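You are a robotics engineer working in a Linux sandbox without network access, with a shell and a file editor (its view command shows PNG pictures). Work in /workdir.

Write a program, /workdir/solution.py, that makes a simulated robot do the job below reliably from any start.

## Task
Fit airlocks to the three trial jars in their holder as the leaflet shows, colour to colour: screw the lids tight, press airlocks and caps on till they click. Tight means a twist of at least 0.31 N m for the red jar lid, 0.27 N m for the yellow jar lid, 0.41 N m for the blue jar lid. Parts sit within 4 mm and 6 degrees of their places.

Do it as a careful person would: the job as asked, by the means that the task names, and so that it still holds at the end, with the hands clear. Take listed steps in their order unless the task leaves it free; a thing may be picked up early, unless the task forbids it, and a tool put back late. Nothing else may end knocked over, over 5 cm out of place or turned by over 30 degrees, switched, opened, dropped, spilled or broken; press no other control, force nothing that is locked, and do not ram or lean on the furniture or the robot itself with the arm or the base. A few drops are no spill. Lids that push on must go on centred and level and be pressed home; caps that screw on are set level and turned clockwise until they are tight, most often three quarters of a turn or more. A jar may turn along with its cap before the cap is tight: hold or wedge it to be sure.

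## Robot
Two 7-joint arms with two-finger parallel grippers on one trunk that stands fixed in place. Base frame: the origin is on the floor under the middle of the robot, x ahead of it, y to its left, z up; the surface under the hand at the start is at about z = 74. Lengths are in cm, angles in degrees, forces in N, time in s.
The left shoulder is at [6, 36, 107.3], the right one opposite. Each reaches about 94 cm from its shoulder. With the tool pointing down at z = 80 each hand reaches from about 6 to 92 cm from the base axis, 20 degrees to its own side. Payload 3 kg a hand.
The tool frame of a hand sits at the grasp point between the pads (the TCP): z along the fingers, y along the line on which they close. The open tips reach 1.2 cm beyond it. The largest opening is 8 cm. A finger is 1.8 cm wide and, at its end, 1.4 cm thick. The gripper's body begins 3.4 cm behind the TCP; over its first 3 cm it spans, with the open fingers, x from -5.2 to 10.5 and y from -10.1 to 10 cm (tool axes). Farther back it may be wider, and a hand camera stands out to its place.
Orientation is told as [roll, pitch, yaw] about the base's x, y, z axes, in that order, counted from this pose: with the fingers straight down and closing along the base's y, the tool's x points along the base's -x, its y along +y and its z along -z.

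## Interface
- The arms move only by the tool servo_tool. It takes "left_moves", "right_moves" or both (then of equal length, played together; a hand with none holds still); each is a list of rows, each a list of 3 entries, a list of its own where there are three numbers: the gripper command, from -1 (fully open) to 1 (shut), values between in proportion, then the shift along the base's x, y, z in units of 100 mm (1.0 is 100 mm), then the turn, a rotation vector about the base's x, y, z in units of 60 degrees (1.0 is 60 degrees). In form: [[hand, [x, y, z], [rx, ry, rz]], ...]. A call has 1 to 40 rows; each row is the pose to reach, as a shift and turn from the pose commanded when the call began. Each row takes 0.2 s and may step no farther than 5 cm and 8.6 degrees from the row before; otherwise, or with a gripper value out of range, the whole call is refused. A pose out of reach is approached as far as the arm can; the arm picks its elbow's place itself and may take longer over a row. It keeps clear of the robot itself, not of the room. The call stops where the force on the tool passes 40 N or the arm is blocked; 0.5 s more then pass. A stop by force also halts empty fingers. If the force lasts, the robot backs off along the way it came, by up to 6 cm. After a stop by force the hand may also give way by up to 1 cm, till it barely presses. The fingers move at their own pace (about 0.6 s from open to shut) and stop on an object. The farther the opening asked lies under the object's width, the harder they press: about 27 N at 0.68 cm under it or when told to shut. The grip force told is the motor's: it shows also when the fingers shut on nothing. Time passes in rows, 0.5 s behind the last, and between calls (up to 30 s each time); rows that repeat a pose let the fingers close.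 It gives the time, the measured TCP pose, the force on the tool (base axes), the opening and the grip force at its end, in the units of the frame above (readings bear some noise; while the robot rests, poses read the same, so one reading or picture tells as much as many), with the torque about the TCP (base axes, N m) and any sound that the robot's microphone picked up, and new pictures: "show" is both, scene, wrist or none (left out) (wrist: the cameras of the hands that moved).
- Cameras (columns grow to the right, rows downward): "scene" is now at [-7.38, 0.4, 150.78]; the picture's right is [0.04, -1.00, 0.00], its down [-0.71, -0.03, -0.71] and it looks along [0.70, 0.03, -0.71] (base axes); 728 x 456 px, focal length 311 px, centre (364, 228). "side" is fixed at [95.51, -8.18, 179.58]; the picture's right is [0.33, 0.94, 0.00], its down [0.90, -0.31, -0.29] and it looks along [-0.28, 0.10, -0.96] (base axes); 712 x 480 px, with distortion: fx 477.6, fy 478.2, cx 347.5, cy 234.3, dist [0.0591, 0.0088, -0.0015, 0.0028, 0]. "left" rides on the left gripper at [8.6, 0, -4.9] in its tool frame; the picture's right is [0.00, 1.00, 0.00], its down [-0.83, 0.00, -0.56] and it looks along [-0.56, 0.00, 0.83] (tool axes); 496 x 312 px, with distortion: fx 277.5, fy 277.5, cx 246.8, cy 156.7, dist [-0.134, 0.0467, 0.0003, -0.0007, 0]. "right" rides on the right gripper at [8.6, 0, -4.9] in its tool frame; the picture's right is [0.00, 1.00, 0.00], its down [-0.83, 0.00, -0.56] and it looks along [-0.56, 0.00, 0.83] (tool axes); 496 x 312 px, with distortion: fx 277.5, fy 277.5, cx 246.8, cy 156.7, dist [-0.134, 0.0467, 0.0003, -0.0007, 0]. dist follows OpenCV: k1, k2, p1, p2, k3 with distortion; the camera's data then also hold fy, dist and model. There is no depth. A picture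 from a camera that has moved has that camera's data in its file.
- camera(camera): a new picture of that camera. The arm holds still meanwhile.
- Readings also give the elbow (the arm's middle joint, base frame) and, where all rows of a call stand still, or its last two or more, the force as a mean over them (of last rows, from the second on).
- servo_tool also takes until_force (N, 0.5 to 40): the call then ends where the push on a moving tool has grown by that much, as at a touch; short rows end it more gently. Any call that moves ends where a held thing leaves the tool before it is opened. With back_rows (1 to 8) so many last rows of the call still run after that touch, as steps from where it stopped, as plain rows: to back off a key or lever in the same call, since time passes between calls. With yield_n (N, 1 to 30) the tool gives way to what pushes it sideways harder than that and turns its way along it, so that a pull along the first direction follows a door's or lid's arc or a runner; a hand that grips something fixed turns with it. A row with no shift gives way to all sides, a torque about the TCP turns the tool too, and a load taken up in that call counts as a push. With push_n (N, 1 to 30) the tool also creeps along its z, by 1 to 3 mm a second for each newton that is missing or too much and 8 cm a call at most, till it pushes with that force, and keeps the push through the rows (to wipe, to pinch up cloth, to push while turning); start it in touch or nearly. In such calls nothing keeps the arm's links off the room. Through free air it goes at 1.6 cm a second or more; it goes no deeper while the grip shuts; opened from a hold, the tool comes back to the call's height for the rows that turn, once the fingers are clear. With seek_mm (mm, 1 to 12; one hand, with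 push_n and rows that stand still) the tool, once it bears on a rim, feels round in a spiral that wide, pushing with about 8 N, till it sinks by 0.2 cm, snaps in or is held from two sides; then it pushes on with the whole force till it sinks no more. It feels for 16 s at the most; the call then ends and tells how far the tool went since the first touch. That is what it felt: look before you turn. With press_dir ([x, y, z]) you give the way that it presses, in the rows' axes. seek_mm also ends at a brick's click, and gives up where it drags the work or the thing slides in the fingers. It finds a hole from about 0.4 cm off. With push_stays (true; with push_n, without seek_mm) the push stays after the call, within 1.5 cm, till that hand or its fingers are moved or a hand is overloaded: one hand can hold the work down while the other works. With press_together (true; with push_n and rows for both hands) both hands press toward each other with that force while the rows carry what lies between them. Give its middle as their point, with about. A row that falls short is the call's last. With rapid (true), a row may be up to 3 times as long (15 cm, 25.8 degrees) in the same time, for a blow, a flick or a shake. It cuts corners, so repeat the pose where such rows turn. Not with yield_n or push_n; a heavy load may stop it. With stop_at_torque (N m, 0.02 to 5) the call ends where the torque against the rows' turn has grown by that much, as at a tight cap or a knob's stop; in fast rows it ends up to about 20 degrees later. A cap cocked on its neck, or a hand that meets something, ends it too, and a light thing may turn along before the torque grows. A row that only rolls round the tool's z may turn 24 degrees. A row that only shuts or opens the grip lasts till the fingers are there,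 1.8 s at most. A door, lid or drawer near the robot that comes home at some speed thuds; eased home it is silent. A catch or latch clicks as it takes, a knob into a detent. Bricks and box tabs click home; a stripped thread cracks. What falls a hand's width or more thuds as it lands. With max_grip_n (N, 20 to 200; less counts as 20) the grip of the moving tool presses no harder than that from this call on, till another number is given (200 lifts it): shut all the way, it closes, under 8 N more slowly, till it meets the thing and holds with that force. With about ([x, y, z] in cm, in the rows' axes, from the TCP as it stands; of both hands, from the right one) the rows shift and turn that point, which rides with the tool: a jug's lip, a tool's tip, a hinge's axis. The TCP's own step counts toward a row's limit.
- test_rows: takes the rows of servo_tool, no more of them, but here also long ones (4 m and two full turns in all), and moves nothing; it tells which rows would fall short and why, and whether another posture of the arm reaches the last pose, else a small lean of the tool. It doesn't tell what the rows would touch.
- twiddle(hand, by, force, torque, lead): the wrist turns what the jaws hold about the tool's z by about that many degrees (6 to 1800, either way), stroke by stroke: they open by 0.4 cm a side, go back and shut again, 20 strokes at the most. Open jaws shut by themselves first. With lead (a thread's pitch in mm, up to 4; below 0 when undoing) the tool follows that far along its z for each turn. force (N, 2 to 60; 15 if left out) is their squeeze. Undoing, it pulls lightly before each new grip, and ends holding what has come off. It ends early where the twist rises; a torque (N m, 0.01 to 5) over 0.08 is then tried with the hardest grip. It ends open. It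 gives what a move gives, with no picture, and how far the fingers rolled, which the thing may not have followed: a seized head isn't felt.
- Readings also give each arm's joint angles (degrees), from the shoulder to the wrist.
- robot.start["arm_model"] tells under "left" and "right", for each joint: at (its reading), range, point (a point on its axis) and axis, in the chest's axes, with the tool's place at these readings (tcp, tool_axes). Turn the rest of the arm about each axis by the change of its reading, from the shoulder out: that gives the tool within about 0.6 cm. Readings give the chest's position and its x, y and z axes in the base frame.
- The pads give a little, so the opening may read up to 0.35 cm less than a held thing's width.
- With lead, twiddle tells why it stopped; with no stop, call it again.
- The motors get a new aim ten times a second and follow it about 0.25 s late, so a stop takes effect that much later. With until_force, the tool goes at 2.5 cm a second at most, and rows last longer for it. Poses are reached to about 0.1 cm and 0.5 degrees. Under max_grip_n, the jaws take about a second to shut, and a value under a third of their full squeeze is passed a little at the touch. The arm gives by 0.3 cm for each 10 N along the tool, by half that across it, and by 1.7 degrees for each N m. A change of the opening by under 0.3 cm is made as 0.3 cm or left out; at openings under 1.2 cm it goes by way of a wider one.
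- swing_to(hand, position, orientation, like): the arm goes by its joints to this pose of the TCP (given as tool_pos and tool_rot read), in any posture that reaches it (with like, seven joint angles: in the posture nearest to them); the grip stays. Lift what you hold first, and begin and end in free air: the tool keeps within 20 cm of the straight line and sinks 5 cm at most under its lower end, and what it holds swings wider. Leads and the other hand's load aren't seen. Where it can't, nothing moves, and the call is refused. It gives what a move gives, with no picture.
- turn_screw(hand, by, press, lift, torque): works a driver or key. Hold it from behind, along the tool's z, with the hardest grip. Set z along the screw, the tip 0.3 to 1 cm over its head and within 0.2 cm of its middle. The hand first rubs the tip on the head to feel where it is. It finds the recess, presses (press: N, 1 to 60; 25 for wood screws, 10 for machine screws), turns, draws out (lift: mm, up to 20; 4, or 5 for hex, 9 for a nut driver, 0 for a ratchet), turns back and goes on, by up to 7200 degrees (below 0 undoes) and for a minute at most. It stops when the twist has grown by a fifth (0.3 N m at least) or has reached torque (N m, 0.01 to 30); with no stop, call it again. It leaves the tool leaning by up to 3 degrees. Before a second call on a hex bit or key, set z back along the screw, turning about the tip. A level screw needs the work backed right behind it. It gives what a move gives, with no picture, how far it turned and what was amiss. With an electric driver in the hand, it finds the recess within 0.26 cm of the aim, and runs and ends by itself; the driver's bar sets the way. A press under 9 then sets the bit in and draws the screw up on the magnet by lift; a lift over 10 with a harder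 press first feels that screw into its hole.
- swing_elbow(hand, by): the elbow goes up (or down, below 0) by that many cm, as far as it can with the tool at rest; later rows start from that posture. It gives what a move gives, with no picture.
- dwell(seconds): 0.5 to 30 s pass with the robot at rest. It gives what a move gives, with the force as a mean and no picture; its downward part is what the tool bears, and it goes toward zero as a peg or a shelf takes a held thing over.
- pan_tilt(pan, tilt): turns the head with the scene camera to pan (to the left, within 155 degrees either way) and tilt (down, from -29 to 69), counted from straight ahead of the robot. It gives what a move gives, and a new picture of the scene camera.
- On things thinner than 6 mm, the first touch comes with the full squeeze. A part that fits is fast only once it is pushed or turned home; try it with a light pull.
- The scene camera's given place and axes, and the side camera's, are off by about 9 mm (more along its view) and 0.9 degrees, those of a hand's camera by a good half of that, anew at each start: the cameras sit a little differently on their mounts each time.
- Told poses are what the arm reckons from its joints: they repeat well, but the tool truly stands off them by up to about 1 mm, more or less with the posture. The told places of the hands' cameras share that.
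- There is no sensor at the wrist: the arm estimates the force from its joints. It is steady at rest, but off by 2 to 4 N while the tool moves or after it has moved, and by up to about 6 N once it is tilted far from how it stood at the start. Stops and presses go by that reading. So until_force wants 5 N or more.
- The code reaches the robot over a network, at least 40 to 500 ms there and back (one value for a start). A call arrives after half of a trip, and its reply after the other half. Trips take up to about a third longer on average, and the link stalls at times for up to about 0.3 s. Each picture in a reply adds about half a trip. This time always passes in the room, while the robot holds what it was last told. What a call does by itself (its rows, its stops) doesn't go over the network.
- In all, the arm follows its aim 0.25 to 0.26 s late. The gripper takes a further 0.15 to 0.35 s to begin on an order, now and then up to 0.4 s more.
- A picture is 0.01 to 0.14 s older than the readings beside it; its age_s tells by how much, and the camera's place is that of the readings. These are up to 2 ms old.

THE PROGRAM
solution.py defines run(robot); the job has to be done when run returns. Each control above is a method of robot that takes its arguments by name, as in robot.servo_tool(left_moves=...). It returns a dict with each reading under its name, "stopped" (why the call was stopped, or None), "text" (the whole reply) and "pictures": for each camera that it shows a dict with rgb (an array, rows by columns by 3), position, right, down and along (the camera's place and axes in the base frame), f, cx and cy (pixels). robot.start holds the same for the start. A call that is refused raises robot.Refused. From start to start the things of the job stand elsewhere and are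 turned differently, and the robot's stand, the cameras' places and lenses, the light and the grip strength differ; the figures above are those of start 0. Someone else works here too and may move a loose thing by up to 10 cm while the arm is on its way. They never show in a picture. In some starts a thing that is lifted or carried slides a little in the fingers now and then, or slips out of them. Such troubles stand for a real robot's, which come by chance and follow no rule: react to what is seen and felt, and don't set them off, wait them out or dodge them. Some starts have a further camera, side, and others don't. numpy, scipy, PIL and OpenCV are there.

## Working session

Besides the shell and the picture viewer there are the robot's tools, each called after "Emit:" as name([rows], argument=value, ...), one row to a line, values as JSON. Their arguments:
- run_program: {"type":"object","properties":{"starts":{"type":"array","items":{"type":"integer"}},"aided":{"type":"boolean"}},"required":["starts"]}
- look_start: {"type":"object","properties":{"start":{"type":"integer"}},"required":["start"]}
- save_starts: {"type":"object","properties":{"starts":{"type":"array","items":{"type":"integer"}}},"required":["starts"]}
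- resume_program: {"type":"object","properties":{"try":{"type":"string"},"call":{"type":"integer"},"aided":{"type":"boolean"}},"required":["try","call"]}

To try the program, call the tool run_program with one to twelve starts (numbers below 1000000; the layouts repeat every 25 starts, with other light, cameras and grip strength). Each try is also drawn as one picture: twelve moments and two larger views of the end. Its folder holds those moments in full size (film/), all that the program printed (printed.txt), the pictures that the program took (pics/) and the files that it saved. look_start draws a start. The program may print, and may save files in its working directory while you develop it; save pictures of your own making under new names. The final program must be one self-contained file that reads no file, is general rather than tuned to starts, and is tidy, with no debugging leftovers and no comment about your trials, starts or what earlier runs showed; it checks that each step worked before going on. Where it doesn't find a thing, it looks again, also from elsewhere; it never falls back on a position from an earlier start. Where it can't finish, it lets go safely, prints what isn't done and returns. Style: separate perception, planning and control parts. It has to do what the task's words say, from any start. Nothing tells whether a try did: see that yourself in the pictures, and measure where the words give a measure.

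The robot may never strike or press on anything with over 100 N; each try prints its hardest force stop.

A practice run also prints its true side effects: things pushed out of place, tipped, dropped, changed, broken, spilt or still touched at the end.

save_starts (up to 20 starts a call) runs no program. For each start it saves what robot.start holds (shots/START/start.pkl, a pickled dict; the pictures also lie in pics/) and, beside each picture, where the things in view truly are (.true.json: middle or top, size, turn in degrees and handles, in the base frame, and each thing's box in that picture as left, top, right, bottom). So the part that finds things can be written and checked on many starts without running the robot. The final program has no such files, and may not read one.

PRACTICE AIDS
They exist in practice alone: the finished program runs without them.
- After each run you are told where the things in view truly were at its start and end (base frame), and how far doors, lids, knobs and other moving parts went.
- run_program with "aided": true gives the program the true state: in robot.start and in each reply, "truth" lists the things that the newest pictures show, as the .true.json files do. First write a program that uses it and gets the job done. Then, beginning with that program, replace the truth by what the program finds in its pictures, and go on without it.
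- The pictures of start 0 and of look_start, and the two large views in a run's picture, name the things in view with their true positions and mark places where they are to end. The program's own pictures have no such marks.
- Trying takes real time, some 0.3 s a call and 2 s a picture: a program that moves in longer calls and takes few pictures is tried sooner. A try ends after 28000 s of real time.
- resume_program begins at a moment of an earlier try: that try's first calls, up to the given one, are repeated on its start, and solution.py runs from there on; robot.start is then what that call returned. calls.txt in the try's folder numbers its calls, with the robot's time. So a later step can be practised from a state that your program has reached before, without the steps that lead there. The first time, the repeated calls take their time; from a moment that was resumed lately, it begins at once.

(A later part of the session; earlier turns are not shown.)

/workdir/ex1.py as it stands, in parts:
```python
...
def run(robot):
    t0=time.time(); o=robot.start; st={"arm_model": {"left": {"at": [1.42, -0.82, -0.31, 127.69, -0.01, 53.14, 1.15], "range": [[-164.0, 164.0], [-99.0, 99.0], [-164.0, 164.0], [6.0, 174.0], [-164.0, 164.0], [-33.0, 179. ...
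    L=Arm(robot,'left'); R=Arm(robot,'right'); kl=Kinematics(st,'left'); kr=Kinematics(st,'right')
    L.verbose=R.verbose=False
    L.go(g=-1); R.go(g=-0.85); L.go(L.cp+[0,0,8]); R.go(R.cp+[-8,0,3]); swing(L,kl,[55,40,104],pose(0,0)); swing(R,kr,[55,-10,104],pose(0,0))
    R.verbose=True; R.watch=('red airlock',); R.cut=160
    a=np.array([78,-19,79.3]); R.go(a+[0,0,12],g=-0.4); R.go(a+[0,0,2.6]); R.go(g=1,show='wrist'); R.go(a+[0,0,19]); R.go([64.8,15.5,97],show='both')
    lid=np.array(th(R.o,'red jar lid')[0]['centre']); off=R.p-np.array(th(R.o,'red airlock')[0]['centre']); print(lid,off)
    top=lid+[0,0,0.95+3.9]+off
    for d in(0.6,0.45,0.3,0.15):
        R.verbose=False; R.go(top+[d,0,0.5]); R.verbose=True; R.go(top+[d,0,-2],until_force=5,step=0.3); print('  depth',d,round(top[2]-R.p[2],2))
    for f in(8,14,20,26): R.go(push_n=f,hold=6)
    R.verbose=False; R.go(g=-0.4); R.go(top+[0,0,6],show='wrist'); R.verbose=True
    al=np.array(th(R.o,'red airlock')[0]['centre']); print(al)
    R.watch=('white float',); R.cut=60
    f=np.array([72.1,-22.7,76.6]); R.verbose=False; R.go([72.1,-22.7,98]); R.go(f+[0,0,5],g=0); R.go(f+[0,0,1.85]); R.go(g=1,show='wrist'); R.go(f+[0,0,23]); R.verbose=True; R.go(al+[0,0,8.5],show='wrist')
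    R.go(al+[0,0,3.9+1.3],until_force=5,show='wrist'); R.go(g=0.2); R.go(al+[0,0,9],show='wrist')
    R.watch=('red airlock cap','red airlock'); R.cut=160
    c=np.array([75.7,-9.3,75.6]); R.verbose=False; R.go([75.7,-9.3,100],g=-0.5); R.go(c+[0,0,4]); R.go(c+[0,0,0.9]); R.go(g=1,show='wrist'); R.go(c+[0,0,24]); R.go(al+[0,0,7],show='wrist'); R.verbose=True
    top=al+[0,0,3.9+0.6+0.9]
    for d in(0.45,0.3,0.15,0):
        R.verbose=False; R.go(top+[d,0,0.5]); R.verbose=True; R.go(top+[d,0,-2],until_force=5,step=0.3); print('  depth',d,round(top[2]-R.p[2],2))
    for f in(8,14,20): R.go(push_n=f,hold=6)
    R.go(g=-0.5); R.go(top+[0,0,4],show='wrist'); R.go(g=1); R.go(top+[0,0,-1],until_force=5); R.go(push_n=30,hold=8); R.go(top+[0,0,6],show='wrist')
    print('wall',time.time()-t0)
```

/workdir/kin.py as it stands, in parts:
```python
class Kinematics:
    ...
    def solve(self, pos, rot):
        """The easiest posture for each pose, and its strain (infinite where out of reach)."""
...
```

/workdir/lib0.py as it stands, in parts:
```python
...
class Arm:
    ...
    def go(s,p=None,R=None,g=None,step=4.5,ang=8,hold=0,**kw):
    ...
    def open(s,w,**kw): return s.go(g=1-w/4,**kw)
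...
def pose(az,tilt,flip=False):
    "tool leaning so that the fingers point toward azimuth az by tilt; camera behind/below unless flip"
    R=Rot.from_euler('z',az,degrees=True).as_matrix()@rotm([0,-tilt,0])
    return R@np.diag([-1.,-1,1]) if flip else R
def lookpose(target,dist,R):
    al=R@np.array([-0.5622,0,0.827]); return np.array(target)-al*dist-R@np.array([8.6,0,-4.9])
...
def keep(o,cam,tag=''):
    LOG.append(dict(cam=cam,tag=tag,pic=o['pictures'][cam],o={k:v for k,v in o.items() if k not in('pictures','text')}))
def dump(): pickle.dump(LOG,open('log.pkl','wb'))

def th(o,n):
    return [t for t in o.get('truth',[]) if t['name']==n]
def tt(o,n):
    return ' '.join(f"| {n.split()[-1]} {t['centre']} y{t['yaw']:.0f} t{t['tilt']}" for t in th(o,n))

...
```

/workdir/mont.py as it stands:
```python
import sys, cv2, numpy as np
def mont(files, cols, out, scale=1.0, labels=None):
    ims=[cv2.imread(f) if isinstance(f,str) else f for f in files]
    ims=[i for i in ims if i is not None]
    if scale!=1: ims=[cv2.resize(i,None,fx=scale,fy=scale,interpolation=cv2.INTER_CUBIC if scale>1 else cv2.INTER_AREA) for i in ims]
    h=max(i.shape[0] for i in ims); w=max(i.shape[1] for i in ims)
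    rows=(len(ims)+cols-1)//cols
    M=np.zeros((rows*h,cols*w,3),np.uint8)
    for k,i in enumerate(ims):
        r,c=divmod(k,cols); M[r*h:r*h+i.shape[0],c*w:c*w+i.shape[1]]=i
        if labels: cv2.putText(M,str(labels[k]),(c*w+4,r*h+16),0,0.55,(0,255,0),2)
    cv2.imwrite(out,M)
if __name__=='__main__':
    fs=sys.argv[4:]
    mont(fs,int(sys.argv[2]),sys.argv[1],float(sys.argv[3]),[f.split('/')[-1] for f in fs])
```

Emit:
resume_program(try="runs/014_start0", call=40, aided=true)

```text
start 0: the program crashed; ended at 81 s after 0 calls; force stops 0; side effects: al jar red is still touched; al lid red is still touched; picture: runs/015_start0/film.png
truly, at the start (base frame, cm): red trial jar middle [73.8, 16.3, 80.4], turned 172.0 degrees; white float middle [84.0, -11.3, 75.1], turned -92.0 degrees; yellow trial jar middle [90.6, 33.3, 76.7], turned -91.0 degrees; white float middle [76.7, -30.6, 75.1], turned 2.0 degrees; blue trial jar middle [77.5, 26.0, 80.4], turned -90.0 degrees; white float middle [72.1, -22.7, 76.6], turned 26.0 degrees; red jar lid middle [68.5, 37.9, 75.9], turned -17.0 degrees; red airlock middle [78.0, -19.0, 79.3], turned -90.0 degrees; red airlock cap middle [75.7, -9.3, 75.6], turned 15.0 degrees; yellow jar lid middle [68.5, 26.0, 75.9], turned -90.0 degrees; yellow airlock middle [94.2, -26.4, 75.7], turned -5.0 degrees; yellow airlock cap middle [62.8, -12.4, 75.6], turned 103.0 degrees; blue jar lid middle [55.6, 34.6, 75.9], turned 12.0 degrees; blue airlock middle [83.0, 5.1, 76.3], turned 15.0 degrees; blue airlock cap middle [50.5, -2.9, 74.6], turned 40.0 degrees; jar holder middle [64.0, 6.0, 76.8], turned -90.0 degrees
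truly, at the end (base frame, cm): red trial jar middle [64.9, 15.4, 81.4], turned 98.0 degrees; white float middle [84.0, -11.3, 75.1], turned -92.0 degrees; yellow trial jar middle [90.6, 33.3, 76.7], turned -91.0 degrees; white float middle [76.7, -30.6, 75.1], turned 2.0 degrees; blue trial jar middle [77.5, 26.0, 80.4], turned -90.0 degrees; white float middle [72.1, -22.7, 76.6], turned 26.0 degrees; red jar lid middle [64.9, 15.5, 86.6], turned 90.0 degrees; red airlock middle [78.0, -19.0, 79.3], turned -90.0 degrees; red airlock cap middle [75.7, -9.3, 75.6], turned 15.0 degrees; yellow jar lid middle [68.5, 26.0, 75.9], turned -90.0 degrees; yellow airlock middle [94.2, -26.4, 75.7], turned -5.0 degrees; yellow airlock cap middle [62.8, -12.4, 75.6], turned 103.0 degrees; blue jar lid middle [55.5, 34.6, 75.8], turned 12.0 degrees; blue airlock middle [83.0, 5.1, 76.3], turned 12.0 degrees; blue airlock cap middle [50.5, -2.9, 74.6], turned 40.0 degrees; jar holder middle [64.0, 6.0, 76.8], turned -90.0 degrees
ent call last):
  File "<frozen runpy>", line 203, in _run_module_as_main
  File "<frozen runpy>", line 88, in _run_code
  File "solution.py", line 132, in run
    t0=time.time(); o=robot.start; st={"arm_model": {"left": {"at": [1.42, -0.82, -0.31, 127.69, -0.01, 53.14, 1.15], "range": [[-164.0, 164.0], [-99.0, 99.0], [-164.0, 164.0], [6.0, 174.0], [-164.0, 164.0], [-33.0, 179.0], [-209.0, 119.0]], "point": [[6.0, 36.0, 0.0], [6.0, 36.0, 0.0], [5.55, 36.01, 31.6], [13.79, 35.85, 31.71], [49.46, 35.15, 15.27], [49.46, 35.15, 15.27], [58.25, 34.98, 4.57]], "axis": [[0.0, 0.0, -1.0], [0.0249, 0.9997, 0.0], [0.0143, -0.0004, -0.9999], [0.0195, 0.9998, -0.0001], [-0.7998, 0.0157, 0.6], [0.0196, 0.9998, 0.0], [0.0002, 0.0, 1.0]], "slides": [false, false, false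, false, false, false, false], "tcp": [58.25, 34.98, -5.43], "tool_axes": [[-1.0, -0.0004, 0.0002], [-0.0004, 1.0, 0.0], [-0.0002, 0.0, -1.0]]}, "right": {"at": [21.64, 0.49, 4.07, 125.25, -0.02, 54.27, 25.69], "range": [[-164.0, 164.0], [-99.0, 99.0], [-164.0, 164.0], [6.0, 174.0], [-164.0, 164.0], [-33.0, 179.0], [-209.0, 119.0]], "point": [[6.0, -36.0, 0.0], [6.0, -36.0, 0.0], [6.25, -35.9, 31.6], [13.68, -32.32, 31.53], [46.1, -16.69, 15.8], [46.1, -16.69, 15.8], [54.03, -12.87, 5.1]], "axis": [[0.0, 0.0, 1.0], [-0.3688, 0.9295, 0.0], [0.0079, 0.0031, 1.0], [-0.4339, 0.9009, 0.0006], [0.7312, 0.3526, -0.584], [-0.4342, 0.9008, 0.0003], [-0.0002, 0.0002, -1.0]], "slides": [false, false, false, false, false, false, false], "tcp": [54.03, -12.87, -4.9], "tool_axes": [[-1.0, -0.0007, 0.0002], [-0.0007, 1.0, 0.0002], [-0.0002, 0.0002, -1.0]]}}, "chest position": [-0.0, 0.01, 107.29], "chest axes": [[1.0, 0.0004, 0.0], [-0.0004, 1.0, 0.0], [0.0, 0.0, 1.0]]}
                                                                                                                                                                                                                                                                                                                                                                                                                                                                                                                                                                                                         ^^^^^
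NameError: name 'false' is not defined. Did you mean: 'False'?
```

```bash
cd /workdir; sed -i 's/false/False/g' ex1.py; cat lib0.py kin.py ex1.py > solution.py
```

```text
(no output)
```

Emit:
resume_program(try="runs/014_start0", call=40, aided=true)

```text
start 0: the program ran to its end; ended at 190 s after 57 calls; force stops 1, the hardest at 40 N; side effects: none; picture: runs/016_start0/film.png
truly, at the start (base frame, cm): red trial jar middle [73.8, 16.3, 80.4], turned 172.0 degrees; white float middle [84.0, -11.3, 75.1], turned -92.0 degrees; yellow trial jar middle [90.6, 33.3, 76.7], turned -91.0 degrees; white float middle [76.7, -30.6, 75.1], turned 2.0 degrees; blue trial jar middle [77.5, 26.0, 80.4], turned -90.0 degrees; white float middle [72.1, -22.7, 76.6], turned 26.0 degrees; red jar lid middle [68.5, 37.9, 75.9], turned -17.0 degrees; red airlock middle [78.0, -19.0, 79.3], turned -90.0 degrees; red airlock cap middle [75.7, -9.3, 75.6], turned 15.0 degrees; yellow jar lid middle [68.5, 26.0, 75.9], turned -90.0 degrees; yellow airlock middle [94.2, -26.4, 75.7], turned -5.0 degrees; yellow airlock cap middle [62.8, -12.4, 75.6], turned 103.0 degrees; blue jar lid middle [55.6, 34.6, 75.9], turned 12.0 degrees; blue airlock middle [83.0, 5.1, 76.3], turned 15.0 degrees; blue airlock cap middle [50.5, -2.9, 74.6], turned 40.0 degrees; jar holder middle [64.0, 6.0, 76.8], turned -90.0 degrees
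truly, at the end (base frame, cm): red trial jar middle [64.9, 15.6, 81.4], turned 100.0 degrees; white float middle [84.0, -11.3, 75.1], turned -92.0 degrees; yellow trial jar middle [90.6, 33.3, 76.7], turned -91.0 degrees; white float middle [76.7, -30.6, 75.1], turned 2.0 degrees; blue trial jar middle [77.5, 26.0, 80.4], turned -90.0 degrees; white float middle [65.0, 15.4, 90.8], turned 25.0 degrees; red jar lid middle [64.9, 15.6, 86.6], turned 91.0 degrees; red airlock middle [64.9, 15.6, 89.6], turned -90.0 degrees; red airlock cap middle [75.7, -9.3, 75.6], turned 15.0 degrees; yellow jar lid middle [68.5, 26.0, 75.9], turned -90.0 degrees; yellow airlock middle [94.2, -26.4, 75.7], turned -5.0 degrees; yellow airlock cap middle [62.8, -12.4, 75.6], turned 103.0 degrees; blue jar lid middle [55.5, 34.6, 75.8], turned 12.0 degrees; blue airlock middle [84.4, 2.9, 75.9], turned -36.0 degrees; blue airlock cap middle [50.5, -2.9, 74.6], turned 40.0 degrees; jar holder middle [64.0, 6.0, 76.8], turned -90.0 degrees
t0
  depth 0.15 0.25
r 171.6 [64.94 15.45 94.76] [ 0.3  0.  -0.1] w 0.0 21.2 f [-0.1  1.1  0.7] m [-0.02 -0.12  0.14] {'stopped': "stopped in row 6 (right hand): the force on the tool changed by as much as was asked; the commanded pose now lies on the row's line, as far along as the tool go", 'stops so far': '1, the hardest at 40 N'} | cap [75.7, -9.3, 75.6] y15 t0 | airlock [64.9, 15.5, 89.6] y-90 t0
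  depth 0 0.24
r 173.8 [64.96 15.45 94.74] [ 0.3 -0.2 -0.1] w 0.0 21.1 f [-0.7  0.1  8.4] m [-0.14  0.03 -0.13] {'stops so far': '1, the hardest at 40 N'} | cap [75.7, -9.3, 75.6] y15 t0 | airlock [64.9, 15.5, 89.6] y-90 t0
r 176.1 [64.94 15.46 94.73] [ 0.3 -0.3 -0.2] w 0.0 21.1 f [-0.2  0.  14.2] m [-0.28  0.   -0.04] {'stops so far': '1, the hardest at 40 N'} | cap [75.7, -9.3, 75.6] y15 t0 | airlock [64.9, 15.6, 89.6] y-90 t0
r 178.3 [64.98 15.49 94.72] [ 0.4 -0.5 -0.2] w 0.0 21.4 f [-1.  -0.8 19.9] m [-0.32  0.04 -0.04] {'stops so far': '1, the hardest at 40 N'} | cap [75.7, -9.3, 75.6] y15 t0 | airlock [64.9, 15.6, 89.6] y-90 t0
r 180.5 [65.04 15.54 94.7 ] [ 0.3 -0.4 -0.1] w 6.02 0.0 f [-0.6  0.7 -0.9] m [ 0.03 -0.16  0.01] {'stops so far': '1, the hardest at 40 N'} | cap [75.7, -9.3, 75.6] y15 t0 | airlock [64.9, 15.6, 89.6] y-90 t0
r 181.5 [64.84 15.51 97.48] [ 0.2  0.1 -0.1] w 6.02 0.1 f [ 0.2  2.5 -1.1] m [-0.09 -0.07 -0.1 ] {'stops so far': '1, the hardest at 40 N'} | cap [75.7, -9.3, 75.6] y15 t0 | airlock [64.9, 15.6, 89.6] y-90 t0
r 183.6 [64.84 15.51 97.53] [ 0.3  0.1 -0.1] w 0.0 21.4 f [ 0.2  1.6 -0.5] m [-0.15 -0.07 -0.13] {'stops so far': '1, the hardest at 40 N'} | cap [75.7, -9.3, 75.6] y15 t0 | airlock [64.9, 15.6, 89.6] y-90 t0
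r 186.0 [64.86 15.53 94.75] [ 0.2  0.1 -0.1] w 0.0 21.0 f [-0.3  1.3  0.3] m [-0.18 -0.07 -0.06] {'stopped': "stopped in row 1 (right hand): the force on the tool changed by as much as was asked; the commanded pose now lies on the row's line, as far along as the tool go", 'stops so far': '1, the hardest at 40 N'} | cap [75.7, -9.3, 75.6] y15 t0 | airlock [64.9, 15.6, 89.6] y-90 t0
r 188.6 [64.99 15.56 94.69] [ 0.5 -0.6 -0.2] w 0.0 21.6 f [-1.7 -1.7 29. ] m [-0.57  0.    0.07] {'stops so far': '1, the hardest at 40 N'} | cap [75.7, -9.3, 75.6] y15 t0 | airlock [65.0, 15.6, 89.6] y-90 t0
r 190.0 [64.75 15.41 98.95] [ 0.3  0.1 -0.2] w 0.0 20.7 f [-0.3  1.6 -0.3] m [-0.13 -0.12  0.11] {'stops so far': '1, the hardest at 40 N'} | cap [75.7, -9.3, 75.6] y15 t0 | airlock [64.9, 15.6, 89.6] y-90 t0
wall 218.71234345436096
```

```bash
cd /workdir; cut -c1-330 runs/016_start0/printed.txt | sed 's/| float \[[^]]*\] y[-0-9]* t9[0-9]*//g; s/ m \[[^]]*\]//' | head -60
```

```text
r 97.9 [ 78.   -18.95  91.35] [-0.   0.1  0.1] w 5.56 0.0 f [-0.9  2.1 -0.1]  | airlock [78.0, -19.0, 79.3] y-90 t0
r 99.4 [ 77.99 -18.99  81.99] [ 0.  -0.1  0.1] w 5.56 0.0 f [-0.5  1.4  1. ]  | airlock [78.0, -19.0, 79.3] y-90 t0
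r 101.3 [ 77.95 -18.97  81.9 ] [-0.1 -0.1  0.1] w 3.27 27.1 f [ 0.2  1.1 -0.2]  | airlock [78.0, -19.0, 79.3] y-90 t0
r 103.3 [ 77.96 -19.06  98.32] [0.  0.  0.1] w 3.27 26.5 f [0.1 1.3 0.4]  | airlock [78.0, -19.0, 95.7] y-90 t0
r 106.0 [64.76 15.51 97.  ] [-0.1 -0.1  0.1] w 3.27 27.0 f [-1.   0.7 -0.6]  | airlock [64.8, 15.5, 94.4] y-90 t0
[64.8 15.5 86.6] [-0.04  0.01  2.6 ]
r 109.3 [65.41 15.52 94.01] [-0.1  0.   0.1] w 3.27 26.8 f [-1.2  1.1  0.4] {'stopped': "stopped in row 5 (right hand): the force on the tool changed by as much as was asked; the commanded pose now lies on the row's line, as far along as the tool go"} | airlock [65.5, 15.5, 91.4] y-90 t0
  depth 0.6 0.04
r 112.1 [65.18 15.49 94.02] [ 0.  -0.1  0.1] w 3.27 26.7 f [-1.6  1.5 -0.4] {'stopped': "stopped in row 5 (right hand): the force on the tool changed by as much as was asked; the commanded pose now lies on the row's line, as far along as the tool go"} | airlock [65.3, 15.5, 91.4] y-90 t0
  depth 0.45 0.03
r 114.9 [65.06 15.53 94.02] [ 0.  -0.1  0.1] w 3.27 26.9 f [-1.4  1.1 -0.3] {'stopped': "stopped in row 5 (right hand): the force on the tool changed by as much as was asked; the commanded pose now lies on the row's line, as far along as the tool go"} | airlock [65.1, 15.5, 91.4] y-90 t0
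  depth 0.3 0.03
r 118.8 [64.8  15.5  92.35] [-0.1  0.   0.1] w 3.27 26.4 f [-1.1  1.   1. ] {'stopped': "stopped in row 9 (right hand): the force on the tool changed by as much as was asked; the commanded pose now lies on the row's line, as far along as the tool go"} | airlock [64.9, 15.5, 89.8] y-90 t0
  depth 0.15 1.7
r 121.1 [64.91 15.58 92.35] [ 0.  -0.1  0.1] w 3.27 27.3 f [-3.1 -0.2  7.7]  | airlock [65.0, 15.6, 89.7] y-90 t0
r 123.4 [64.93 15.56 92.34] [ 0.2 -0.2  0.1] w 3.27 27.1 f [-3.3 -0.5 13.4]  | airlock [65.0, 15.5, 89.7] y-90 t0
r 125.6 [64.99 15.55 92.21] [ 0.1 -0.4  0.1] w 3.27 27.1 f [-3.4 -1.1 19.5] {'heard': 'snap'} | airlock [65.0, 15.6, 89.6] y-90 t1
r 127.9 [65.04 15.66 92.21] [ 0.2 -0.7  0.1] w 3.27 26.7 f [-3.6 -0.5 25.1]  | airlock [65.1, 15.6, 89.6] y-90 t1
[64.9 15.5 89.6]
r 142.9 [64.89 15.53 98.19] [0.1 0.1 0.1] w 2.02 26.8 f [ 0.3  1.6 -0.3]    | float [65.0, 15.5, 96.3] y26 t1
r 145.2 [64.88 15.56 94.8 ] [0.1 0.2 0.1] w 2.02 26.7 f [-0.3  1.2  0.3]    | float [65.0, 15.6, 93.0] y26 t1
r 146.7 [64.89 15.56 94.84] [0.1 0.1 0.1] w 3.21 0.1 f [-0.1  1.2  0.4]    | float [65.0, 15.5, 90.8] y26 t0
r 147.7 [64.95 15.53 98.63] [0.1 0.1 0.1] w 3.21 0.1 f [ 0.7  2.1 -1.3]    | float [65.0, 15.5, 90.8] y26 t0
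r 162.7 [65.41 15.53 94.75] [ 0.3  0.  -0.1] w 0.0 20.7 f [0.1 2.1 1. ] {'stopped': "stopped in row 6 (right hand): the force on the tool changed by as much as was asked; the commanded pose now lies on the row's line, as far along as the tool go", 'stops so far': '1, the hardest at 40 N'} | cap [75.7, -9.3,
  depth 0.45 0.25
r 165.6 [65.15 15.47 94.75] [ 0.3  0.  -0.1] w 0.0 21.2 f [0.1 0.3 1.2] {'stopped': "stopped in row 5 (right hand): the force on the tool changed by as much as was asked; the commanded pose now lies on the row's line, as far along as the tool go", 'stops so far': '1, the hardest at 40 N'} | cap [75.7, -9.3,
  depth 0.3 0.25
r 168.6 [65.07 15.56 94.75] [ 0.3  0.  -0.1] w 0.0 21.1 f [0.1 1.6 0.8] {'stopped': "stopped in row 5 (right hand): the force on the tool changed by as much as was asked; the commanded pose now lies on the row's line, as far along as the tool go", 'stops so far': '1, the hardest at 40 N'} | cap [75.7, -9.3,
  depth 0.15 0.25
r 171.6 [64.94 15.45 94.76] [ 0.3  0.  -0.1] w 0.0 21.2 f [-0.1  1.1  0.7] {'stopped': "stopped in row 6 (right hand): the force on the tool changed by as much as was asked; the commanded pose now lies on the row's line, as far along as the tool go", 'stops so far': '1, the hardest at 40 N'} | cap [75.7, -9
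  depth 0 0.24
r 173.8 [64.96 15.45 94.74] [ 0.3 -0.2 -0.1] w 0.0 21.1 f [-0.7  0.1  8.4] {'stops so far': '1, the hardest at 40 N'} | cap [75.7, -9.3, 75.6] y15 t0 | airlock [64.9, 15.5, 89.6] y-90 t0
r 176.1 [64.94 15.46 94.73] [ 0.3 -0.3 -0.2] w 0.0 21.1 f [-0.2  0.  14.2] {'stops so far': '1, the hardest at 40 N'} | cap [75.7, -9.3, 75.6] y15 t0 | airlock [64.9, 15.6, 89.6] y-90 t0
r 178.3 [64.98 15.49 94.72] [ 0.4 -0.5 -0.2] w 0.0 21.4 f [-1.  -0.8 19.9] {'stops so far': '1, the hardest at 40 N'} | cap [75.7, -9.3, 75.6] y15 t0 | airlock [64.9, 15.6, 89.6] y-90 t0
r 180.5 [65.04 15.54 94.7 ] [ 0.3 -0.4 -0.1] w 6.02 0.0 f [-0.6  0.7 -0.9] {'stops so far': '1, the hardest at 40 N'} | cap [75.7, -9.3, 75.6] y15 t0 | airlock [64.9, 15.6, 89.6] y-90 t0
r 181.5 [64.84 15.51 97.48] [ 0.2  0.1 -0.1] w 6.02 0.1 f [ 0.2  2.5 -1.1] {'stops so far': '1, the hardest at 40 N'} | cap [75.7, -9.3, 75.6] y15 t0 | airlock [64.9, 15.6, 89.6] y-90 t0
r 183.6 [64.84 15.51 97.53] [ 0.3  0.1 -0.1] w 0.0 21.4 f [ 0.2  1.6 -0.5] {'stops so far': '1, the hardest at 40 N'} | cap [75.7, -9.3, 75.6] y15 t0 | airlock [64.9, 15.6, 89.6] y-90 t0
r 186.0 [64.86 15.53 94.75] [ 0.2  0.1 -0.1] w 0.0 21.0 f [-0.3  1.3  0.3] {'stopped': "stopped in row 1 (right hand): the force on the tool changed by as much as was asked; the commanded pose now lies on the row's line, as far along as the tool go", 'stops so far': '1, the hardest at 40 N'} | cap [75.7, -9
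r 188.6 [64.99 15.56 94.69] [ 0.5 -0.6 -0.2] w 0.0 21.6 f [-1.7 -1.7 29. ] {'stops so far': '1, the hardest at 40 N'} | cap [75.7, -9.3, 75.6] y15 t0 | airlock [65.0, 15.6, 89.6] y-90 t0
r 190.0 [64.75 15.41 98.95] [ 0.3  0.1 -0.2] w 0.0 20.7 f [-0.3  1.6 -0.3] {'stops so far': '1, the hardest at 40 N'} | cap [75.7, -9.3, 75.6] y15 t0 | airlock [64.9, 15.6, 89.6] y-90 t0
wall 218.71234345436096
```

```bash
cd /workdir
python - <<'E'
s=open('/workdir/ex1.py').read()
s=s[:s.index("    R.verbose=True; R.watch=('red airlock',)")]+'''    R.watch=('red airlock',); R.cut=200
    def P(tag,o):
        print(tag,o['time_s'],R.p,R.f,R.w,{k:str(v)[:230] for k,v in o.items() if not k.startswith(('left','right','chest','head','stop')) and k not in('text','truth','pictures','time_s') and v},(o['stopped'] or '')[:150],*[tt(o,n) for n in R.watch])
    a=np.array([78,-19,79.3]); R.go(a+[0,0,12],g=-0.4); R.go(a+[0,0,2.6]); R.go(g=1); R.go(a+[0,0,19]); o=R.go([64.8,15.5,97],show='both'); keep(o,'right','held')
    lid=np.array(th(R.o,'red jar lid')[0]['centre']); off=R.p-np.array(th(R.o,'red airlock')[0]['centre'])
    top=lid+[0,0,0.95+3.9]+off
    Rl=pose(-90,65,True); p=lookpose([64.8,15.5,90],20,Rl); print(kl.solve(p,Rl)[1],p)
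    for d in([0.5,0,0],[0,-0.75,0]):
        R.go(top+d+[0,0,0.3]); P('seek',R.go(push_n=9,seek_mm=8,hold=2)); R.go(R.p+[0,0,2.5])
    R.go(top+[-0.3,0.2,0.3]); P('seek',R.go(push_n=24,seek_mm=6,hold=2))
    R.go(g=-0.4); R.go(top+[0,0,6])
    al=np.array(th(R.o,'red airlock')[0]['centre']); print(al)
    R.watch=('yellow airlock cap','red airlock'); Rc=pose(90,0)
    c=np.array([62.8,-12.4,75.6]); R.go([62.8,-12.4,100],Rc,g=-0.5); R.go(c+[0,0,4]); R.go(c+[0,0,0.9]); o=R.go(g=1,show='wrist'); keep(o,'right','held'); R.go(c+[0,0,24]); o=R.go(al+[0,0,7],show='wrist'); keep(o,'right','held'); P('cap',o)
    top=al+[0,0,3.9+0.6+0.9]
    for d in(0.45,0.3,0.2,0.1,0):
        R.go(top+[d,0,0.5]); o=R.go(top+[d,0,-2],until_force=5,step=0.3); o['stopped']=None; P(d,o)
    for f in(8,12,16,20): P(f,R.go(push_n=f,hold=4))
    R.go(g=-0.5); R.go(top+[0,0,4],show='wrist'); R.go(g=1); o=R.go(top+[0,0,-1],until_force=5); o['stopped']=None; P('touch',o); P('press',R.go(push_n=30,hold=6)); R.go(top+[0,0,6],show='wrist')
    print('wall',time.time()-t0); dump()
'''
open('/workdir/ex1.py','w').write(s)
E
cat lib0.py kin.py ex1.py > solution.py
```

```text
(no output)
```

Emit:
resume_program(try="runs/014_start0", call=40, aided=true)

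```text
start 0: the program ran to its end; ended at 209 s after 47 calls; force stops 2, the hardest at 40 N; side effects: none; picture: runs/017_start0/film.png
truly, at the start (base frame, cm): red trial jar middle [73.8, 16.3, 80.4], turned 172.0 degrees; white float middle [84.0, -11.3, 75.1], turned -92.0 degrees; yellow trial jar middle [90.6, 33.3, 76.7], turned -91.0 degrees; white float middle [76.7, -30.6, 75.1], turned 2.0 degrees; blue trial jar middle [77.5, 26.0, 80.4], turned -90.0 degrees; white float middle [72.1, -22.7, 76.6], turned 26.0 degrees; red jar lid middle [68.5, 37.9, 75.9], turned -17.0 degrees; red airlock middle [78.0, -19.0, 79.3], turned -90.0 degrees; red airlock cap middle [75.7, -9.3, 75.6], turned 15.0 degrees; yellow jar lid middle [68.5, 26.0, 75.9], turned -90.0 degrees; yellow airlock middle [94.2, -26.4, 75.7], turned -5.0 degrees; yellow airlock cap middle [62.8, -12.4, 75.6], turned 103.0 degrees; blue jar lid middle [55.6, 34.6, 75.9], turned 12.0 degrees; blue airlock middle [83.0, 5.1, 76.3], turned 15.0 degrees; blue airlock cap middle [50.5, -2.9, 74.6], turned 40.0 degrees; jar holder middle [64.0, 6.0, 76.8], turned -90.0 degrees
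truly, at the end (base frame, cm): red trial jar middle [64.8, 15.5, 81.4], turned 101.0 degrees; white float middle [84.0, -11.3, 75.1], turned -92.0 degrees; yellow trial jar middle [90.6, 33.3, 76.7], turned -91.0 degrees; white float middle [76.7, -30.6, 75.1], turned 2.0 degrees; blue trial jar middle [77.5, 26.0, 80.4], turned -90.0 degrees; white float middle [72.1, -22.7, 76.6], turned 26.0 degrees; red jar lid middle [64.8, 15.5, 86.6], turned 92.0 degrees; red airlock middle [50.6, 33.9, 75.6], turned 54.0 degrees; red airlock cap middle [75.7, -9.3, 75.6], turned 15.0 degrees; yellow jar lid middle [68.5, 26.0, 75.9], turned -90.0 degrees; yellow airlock middle [94.2, -26.4, 75.7], turned -5.0 degrees; yellow airlock cap middle [62.2, -19.9, 75.6], turned 97.0 degrees; blue jar lid middle [55.5, 34.7, 75.8], turned 12.0 degrees; blue airlock middle [83.2, 4.7, 76.2], turned -7.0 degrees; blue airlock cap middle [50.5, -2.9, 74.6], turned 40.0 degrees; jar holder middle [64.0, 6.0, 76.8], turned -90.0 degrees
[0.00094982] [64.8        24.93201996 97.31555436]
seek 124.5 [65.36 16.13 94.1 ] [-0.7 -0.3  7.6] 3.27 {'the right tool went since the first touch': '[0.1, 0.57, 0.09]'}  | airlock [65.5, 16.1, 91.5] y-90 t1
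seek 144.1 [64.75 15.31 94.04] [-0.5 -0.6  7.2] 3.27 {'the right tool went since the first touch': '[0.04, 0.59, 0.09]'}  | airlock [64.8, 15.3, 91.5] y-90 t0
seek 163.8 [64.49 16.36 94.05] [-0.9  0.2  6.5] 3.27 {'the right tool went since the first touch': '[0.12, 0.6, 0.1]'}  | airlock [64.5, 16.4, 91.5] y-90 t1
[48.9 31.3 75.9]
cap 179.7 [50.46 26.71 84.61] [ 0.1  1.1 -0.1] 0.0 {}  | cap [62.2, -19.9, 75.6] y97 t0 | airlock [50.5, 33.7, 75.7] y48 t90
0.45 182.2 [50.44 26.69 84.6 ] [-1.   0.7 -0.8] 0.0 {}  | cap [62.2, -19.9, 75.6] y97 t0 | airlock [50.5, 33.7, 75.7] y48 t90
0.3 184.6 [50.44 26.69 84.6 ] [-1.   0.6 -0.7] 0.0 {}  | cap [62.2, -19.9, 75.6] y97 t0 | airlock [50.5, 33.7, 75.7] y48 t90
0.2 186.9 [50.44 26.69 84.6 ] [-0.9  0.6 -0.8] 0.0 {}  | cap [62.2, -19.9, 75.6] y97 t0 | airlock [50.5, 33.7, 75.7] y48 t90
0.1 189.2 [50.44 26.69 84.6 ] [-0.9  0.6 -0.8] 0.0 {}  | cap [62.2, -19.9, 75.6] y97 t0 | airlock [50.5, 33.7, 75.7] y48 t90
0 191.6 [50.44 26.69 84.6 ] [-0.9  0.7 -0.8] 0.0 {}  | cap [62.2, -19.9, 75.6] y97 t0 | airlock [50.5, 33.7, 75.7] y48 t90
8 193.4 [50.41 26.75 82.81] [ 0.6  0.5 -0.1] 0.0 {}  | cap [62.2, -19.9, 75.6] y97 t0 | airlock [50.5, 33.7, 75.7] y48 t90
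12 195.3 [50.41 26.77 80.31] [-0.1  1.4  1. ] 0.0 {}  | cap [62.2, -19.9, 75.6] y97 t0 | airlock [50.5, 33.7, 75.7] y48 t90
16 197.1 [50.44 26.74 77.43] [-0.4  1.3  0.3] 0.0 {}  | cap [62.2, -19.9, 75.6] y97 t0 | airlock [50.5, 33.7, 75.7] y48 t90
20 199.1 [50.43 26.7  75.2 ] [-1.5  2.   0.5] 0.0 {} stopped in row 5 (right hand): the force on the tool passed its limit at 40 N (the readings are from after the stop); the commanded pose is now the me | cap [62.2, -19.9, 75.6] y97 t0 | airlock [50.5, 33.7, 75.7] y48 t90
touch 205.4 [48.82 31.36 80.39] [-0.4  0.7 -0.3] 0.0 {}  | cap [62.2, -19.9, 75.6] y97 t0 | airlock [50.5, 33.7, 75.7] y48 t90
press 207.6 [48.79 31.32 76.15] [ 0.2  1.5 -0.6] 0.0 {}  | cap [62.2, -19.9, 75.6] y97 t0 | airlock [50.6, 33.9, 75.6] y54 t90
wall 274.17465376853943
```

```bash
cd /workdir; head -7 runs/017_start0/printed.txt | cut -c1-600; python - <<'E'
import glob,cv2
from mont import mont
f=sorted(glob.glob('runs/016_start0/pics/*right.png'))+sorted(glob.glob('runs/017_start0/pics/*right.png'))
f=[x for x in f if '000_' not in x]
mont(f,4,'v/a.png',0.75,[x[5:8]+x[-14:-10] for x in f])
E
```

```text
[0.00094982] [64.8        24.93201996 97.31555436]
seek 124.5 [65.36 16.13 94.1 ] [-0.7 -0.3  7.6] 3.27 {'the right tool went since the first touch': '[0.1, 0.57, 0.09]'}  | airlock [65.5, 16.1, 91.5] y-90 t1
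seek 144.1 [64.75 15.31 94.04] [-0.5 -0.6  7.2] 3.27 {'the right tool went since the first touch': '[0.04, 0.59, 0.09]'}  | airlock [64.8, 15.3, 91.5] y-90 t0
seek 163.8 [64.49 16.36 94.05] [-0.9  0.2  6.5] 3.27 {'the right tool went since the first touch': '[0.12, 0.6, 0.1]'}  | airlock [64.5, 16.4, 91.5] y-90 t1
[48.9 31.3 75.9]
cap 179.7 [50.46 26.71 84.61] [ 0.1  1.1 -0.1] 0.0 {}  | cap [62.2, -19.9, 75.6] y97 t0 | airlock [50.5, 33.7, 75.7] y48 t90
0.45 182.2 [50.44 26.69 84.6 ] [-1.   0.7 -0.8] 0.0 {}  | cap [62.2, -19.9, 75.6] y97 t0 | airlock [50.5, 33.7, 75.7] y48 t90
```

View /workdir/v/a.png

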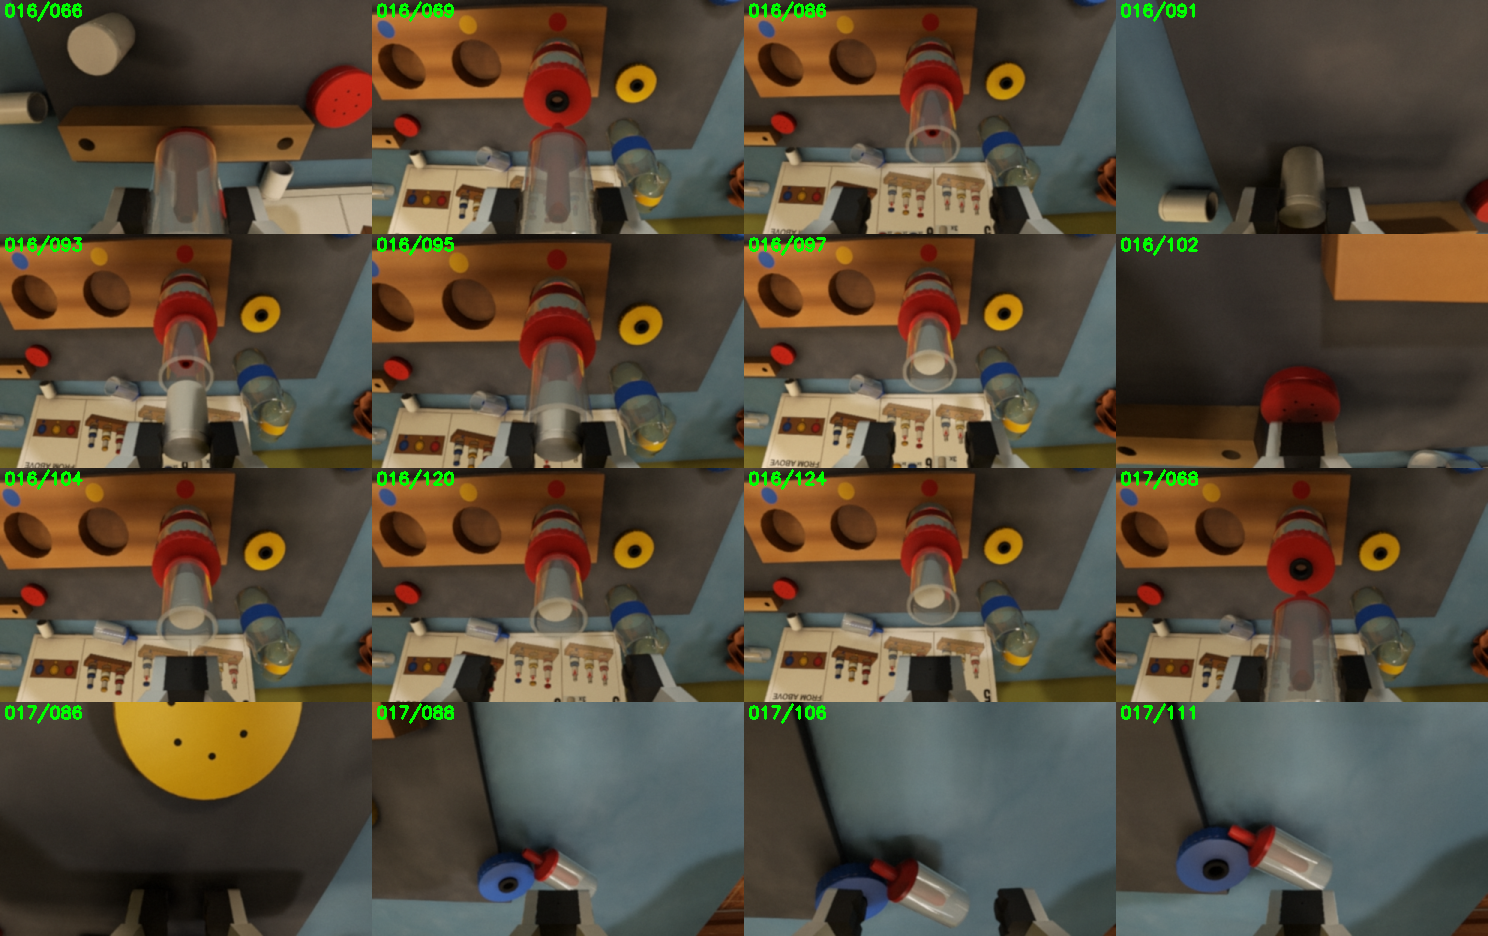

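View /workdir/runs/017_start0/film.png

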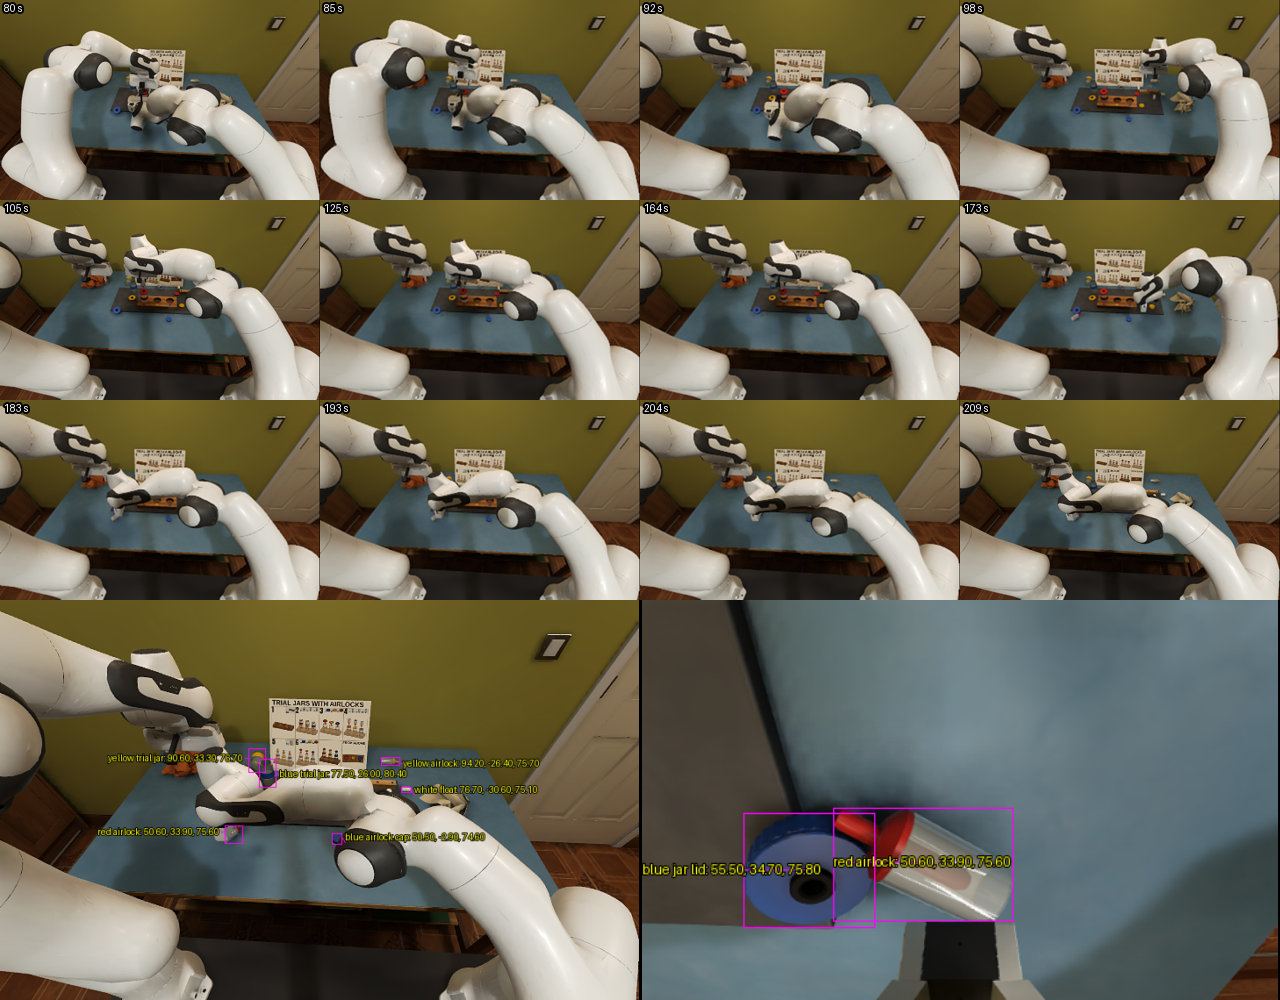

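```bash
cd /workdir; python - <<'E'
import glob,cv2,numpy as np
from mont import mont
ims=[cv2.imread(f'shots/{i}/pics/000_{c}.png') for i in range(0,25) for c in (('left',) if i%2 else ('right',))]
mont(ims,5,'v/a.png',0.62,list(range(25)))
E
```

```text
(no output)
```

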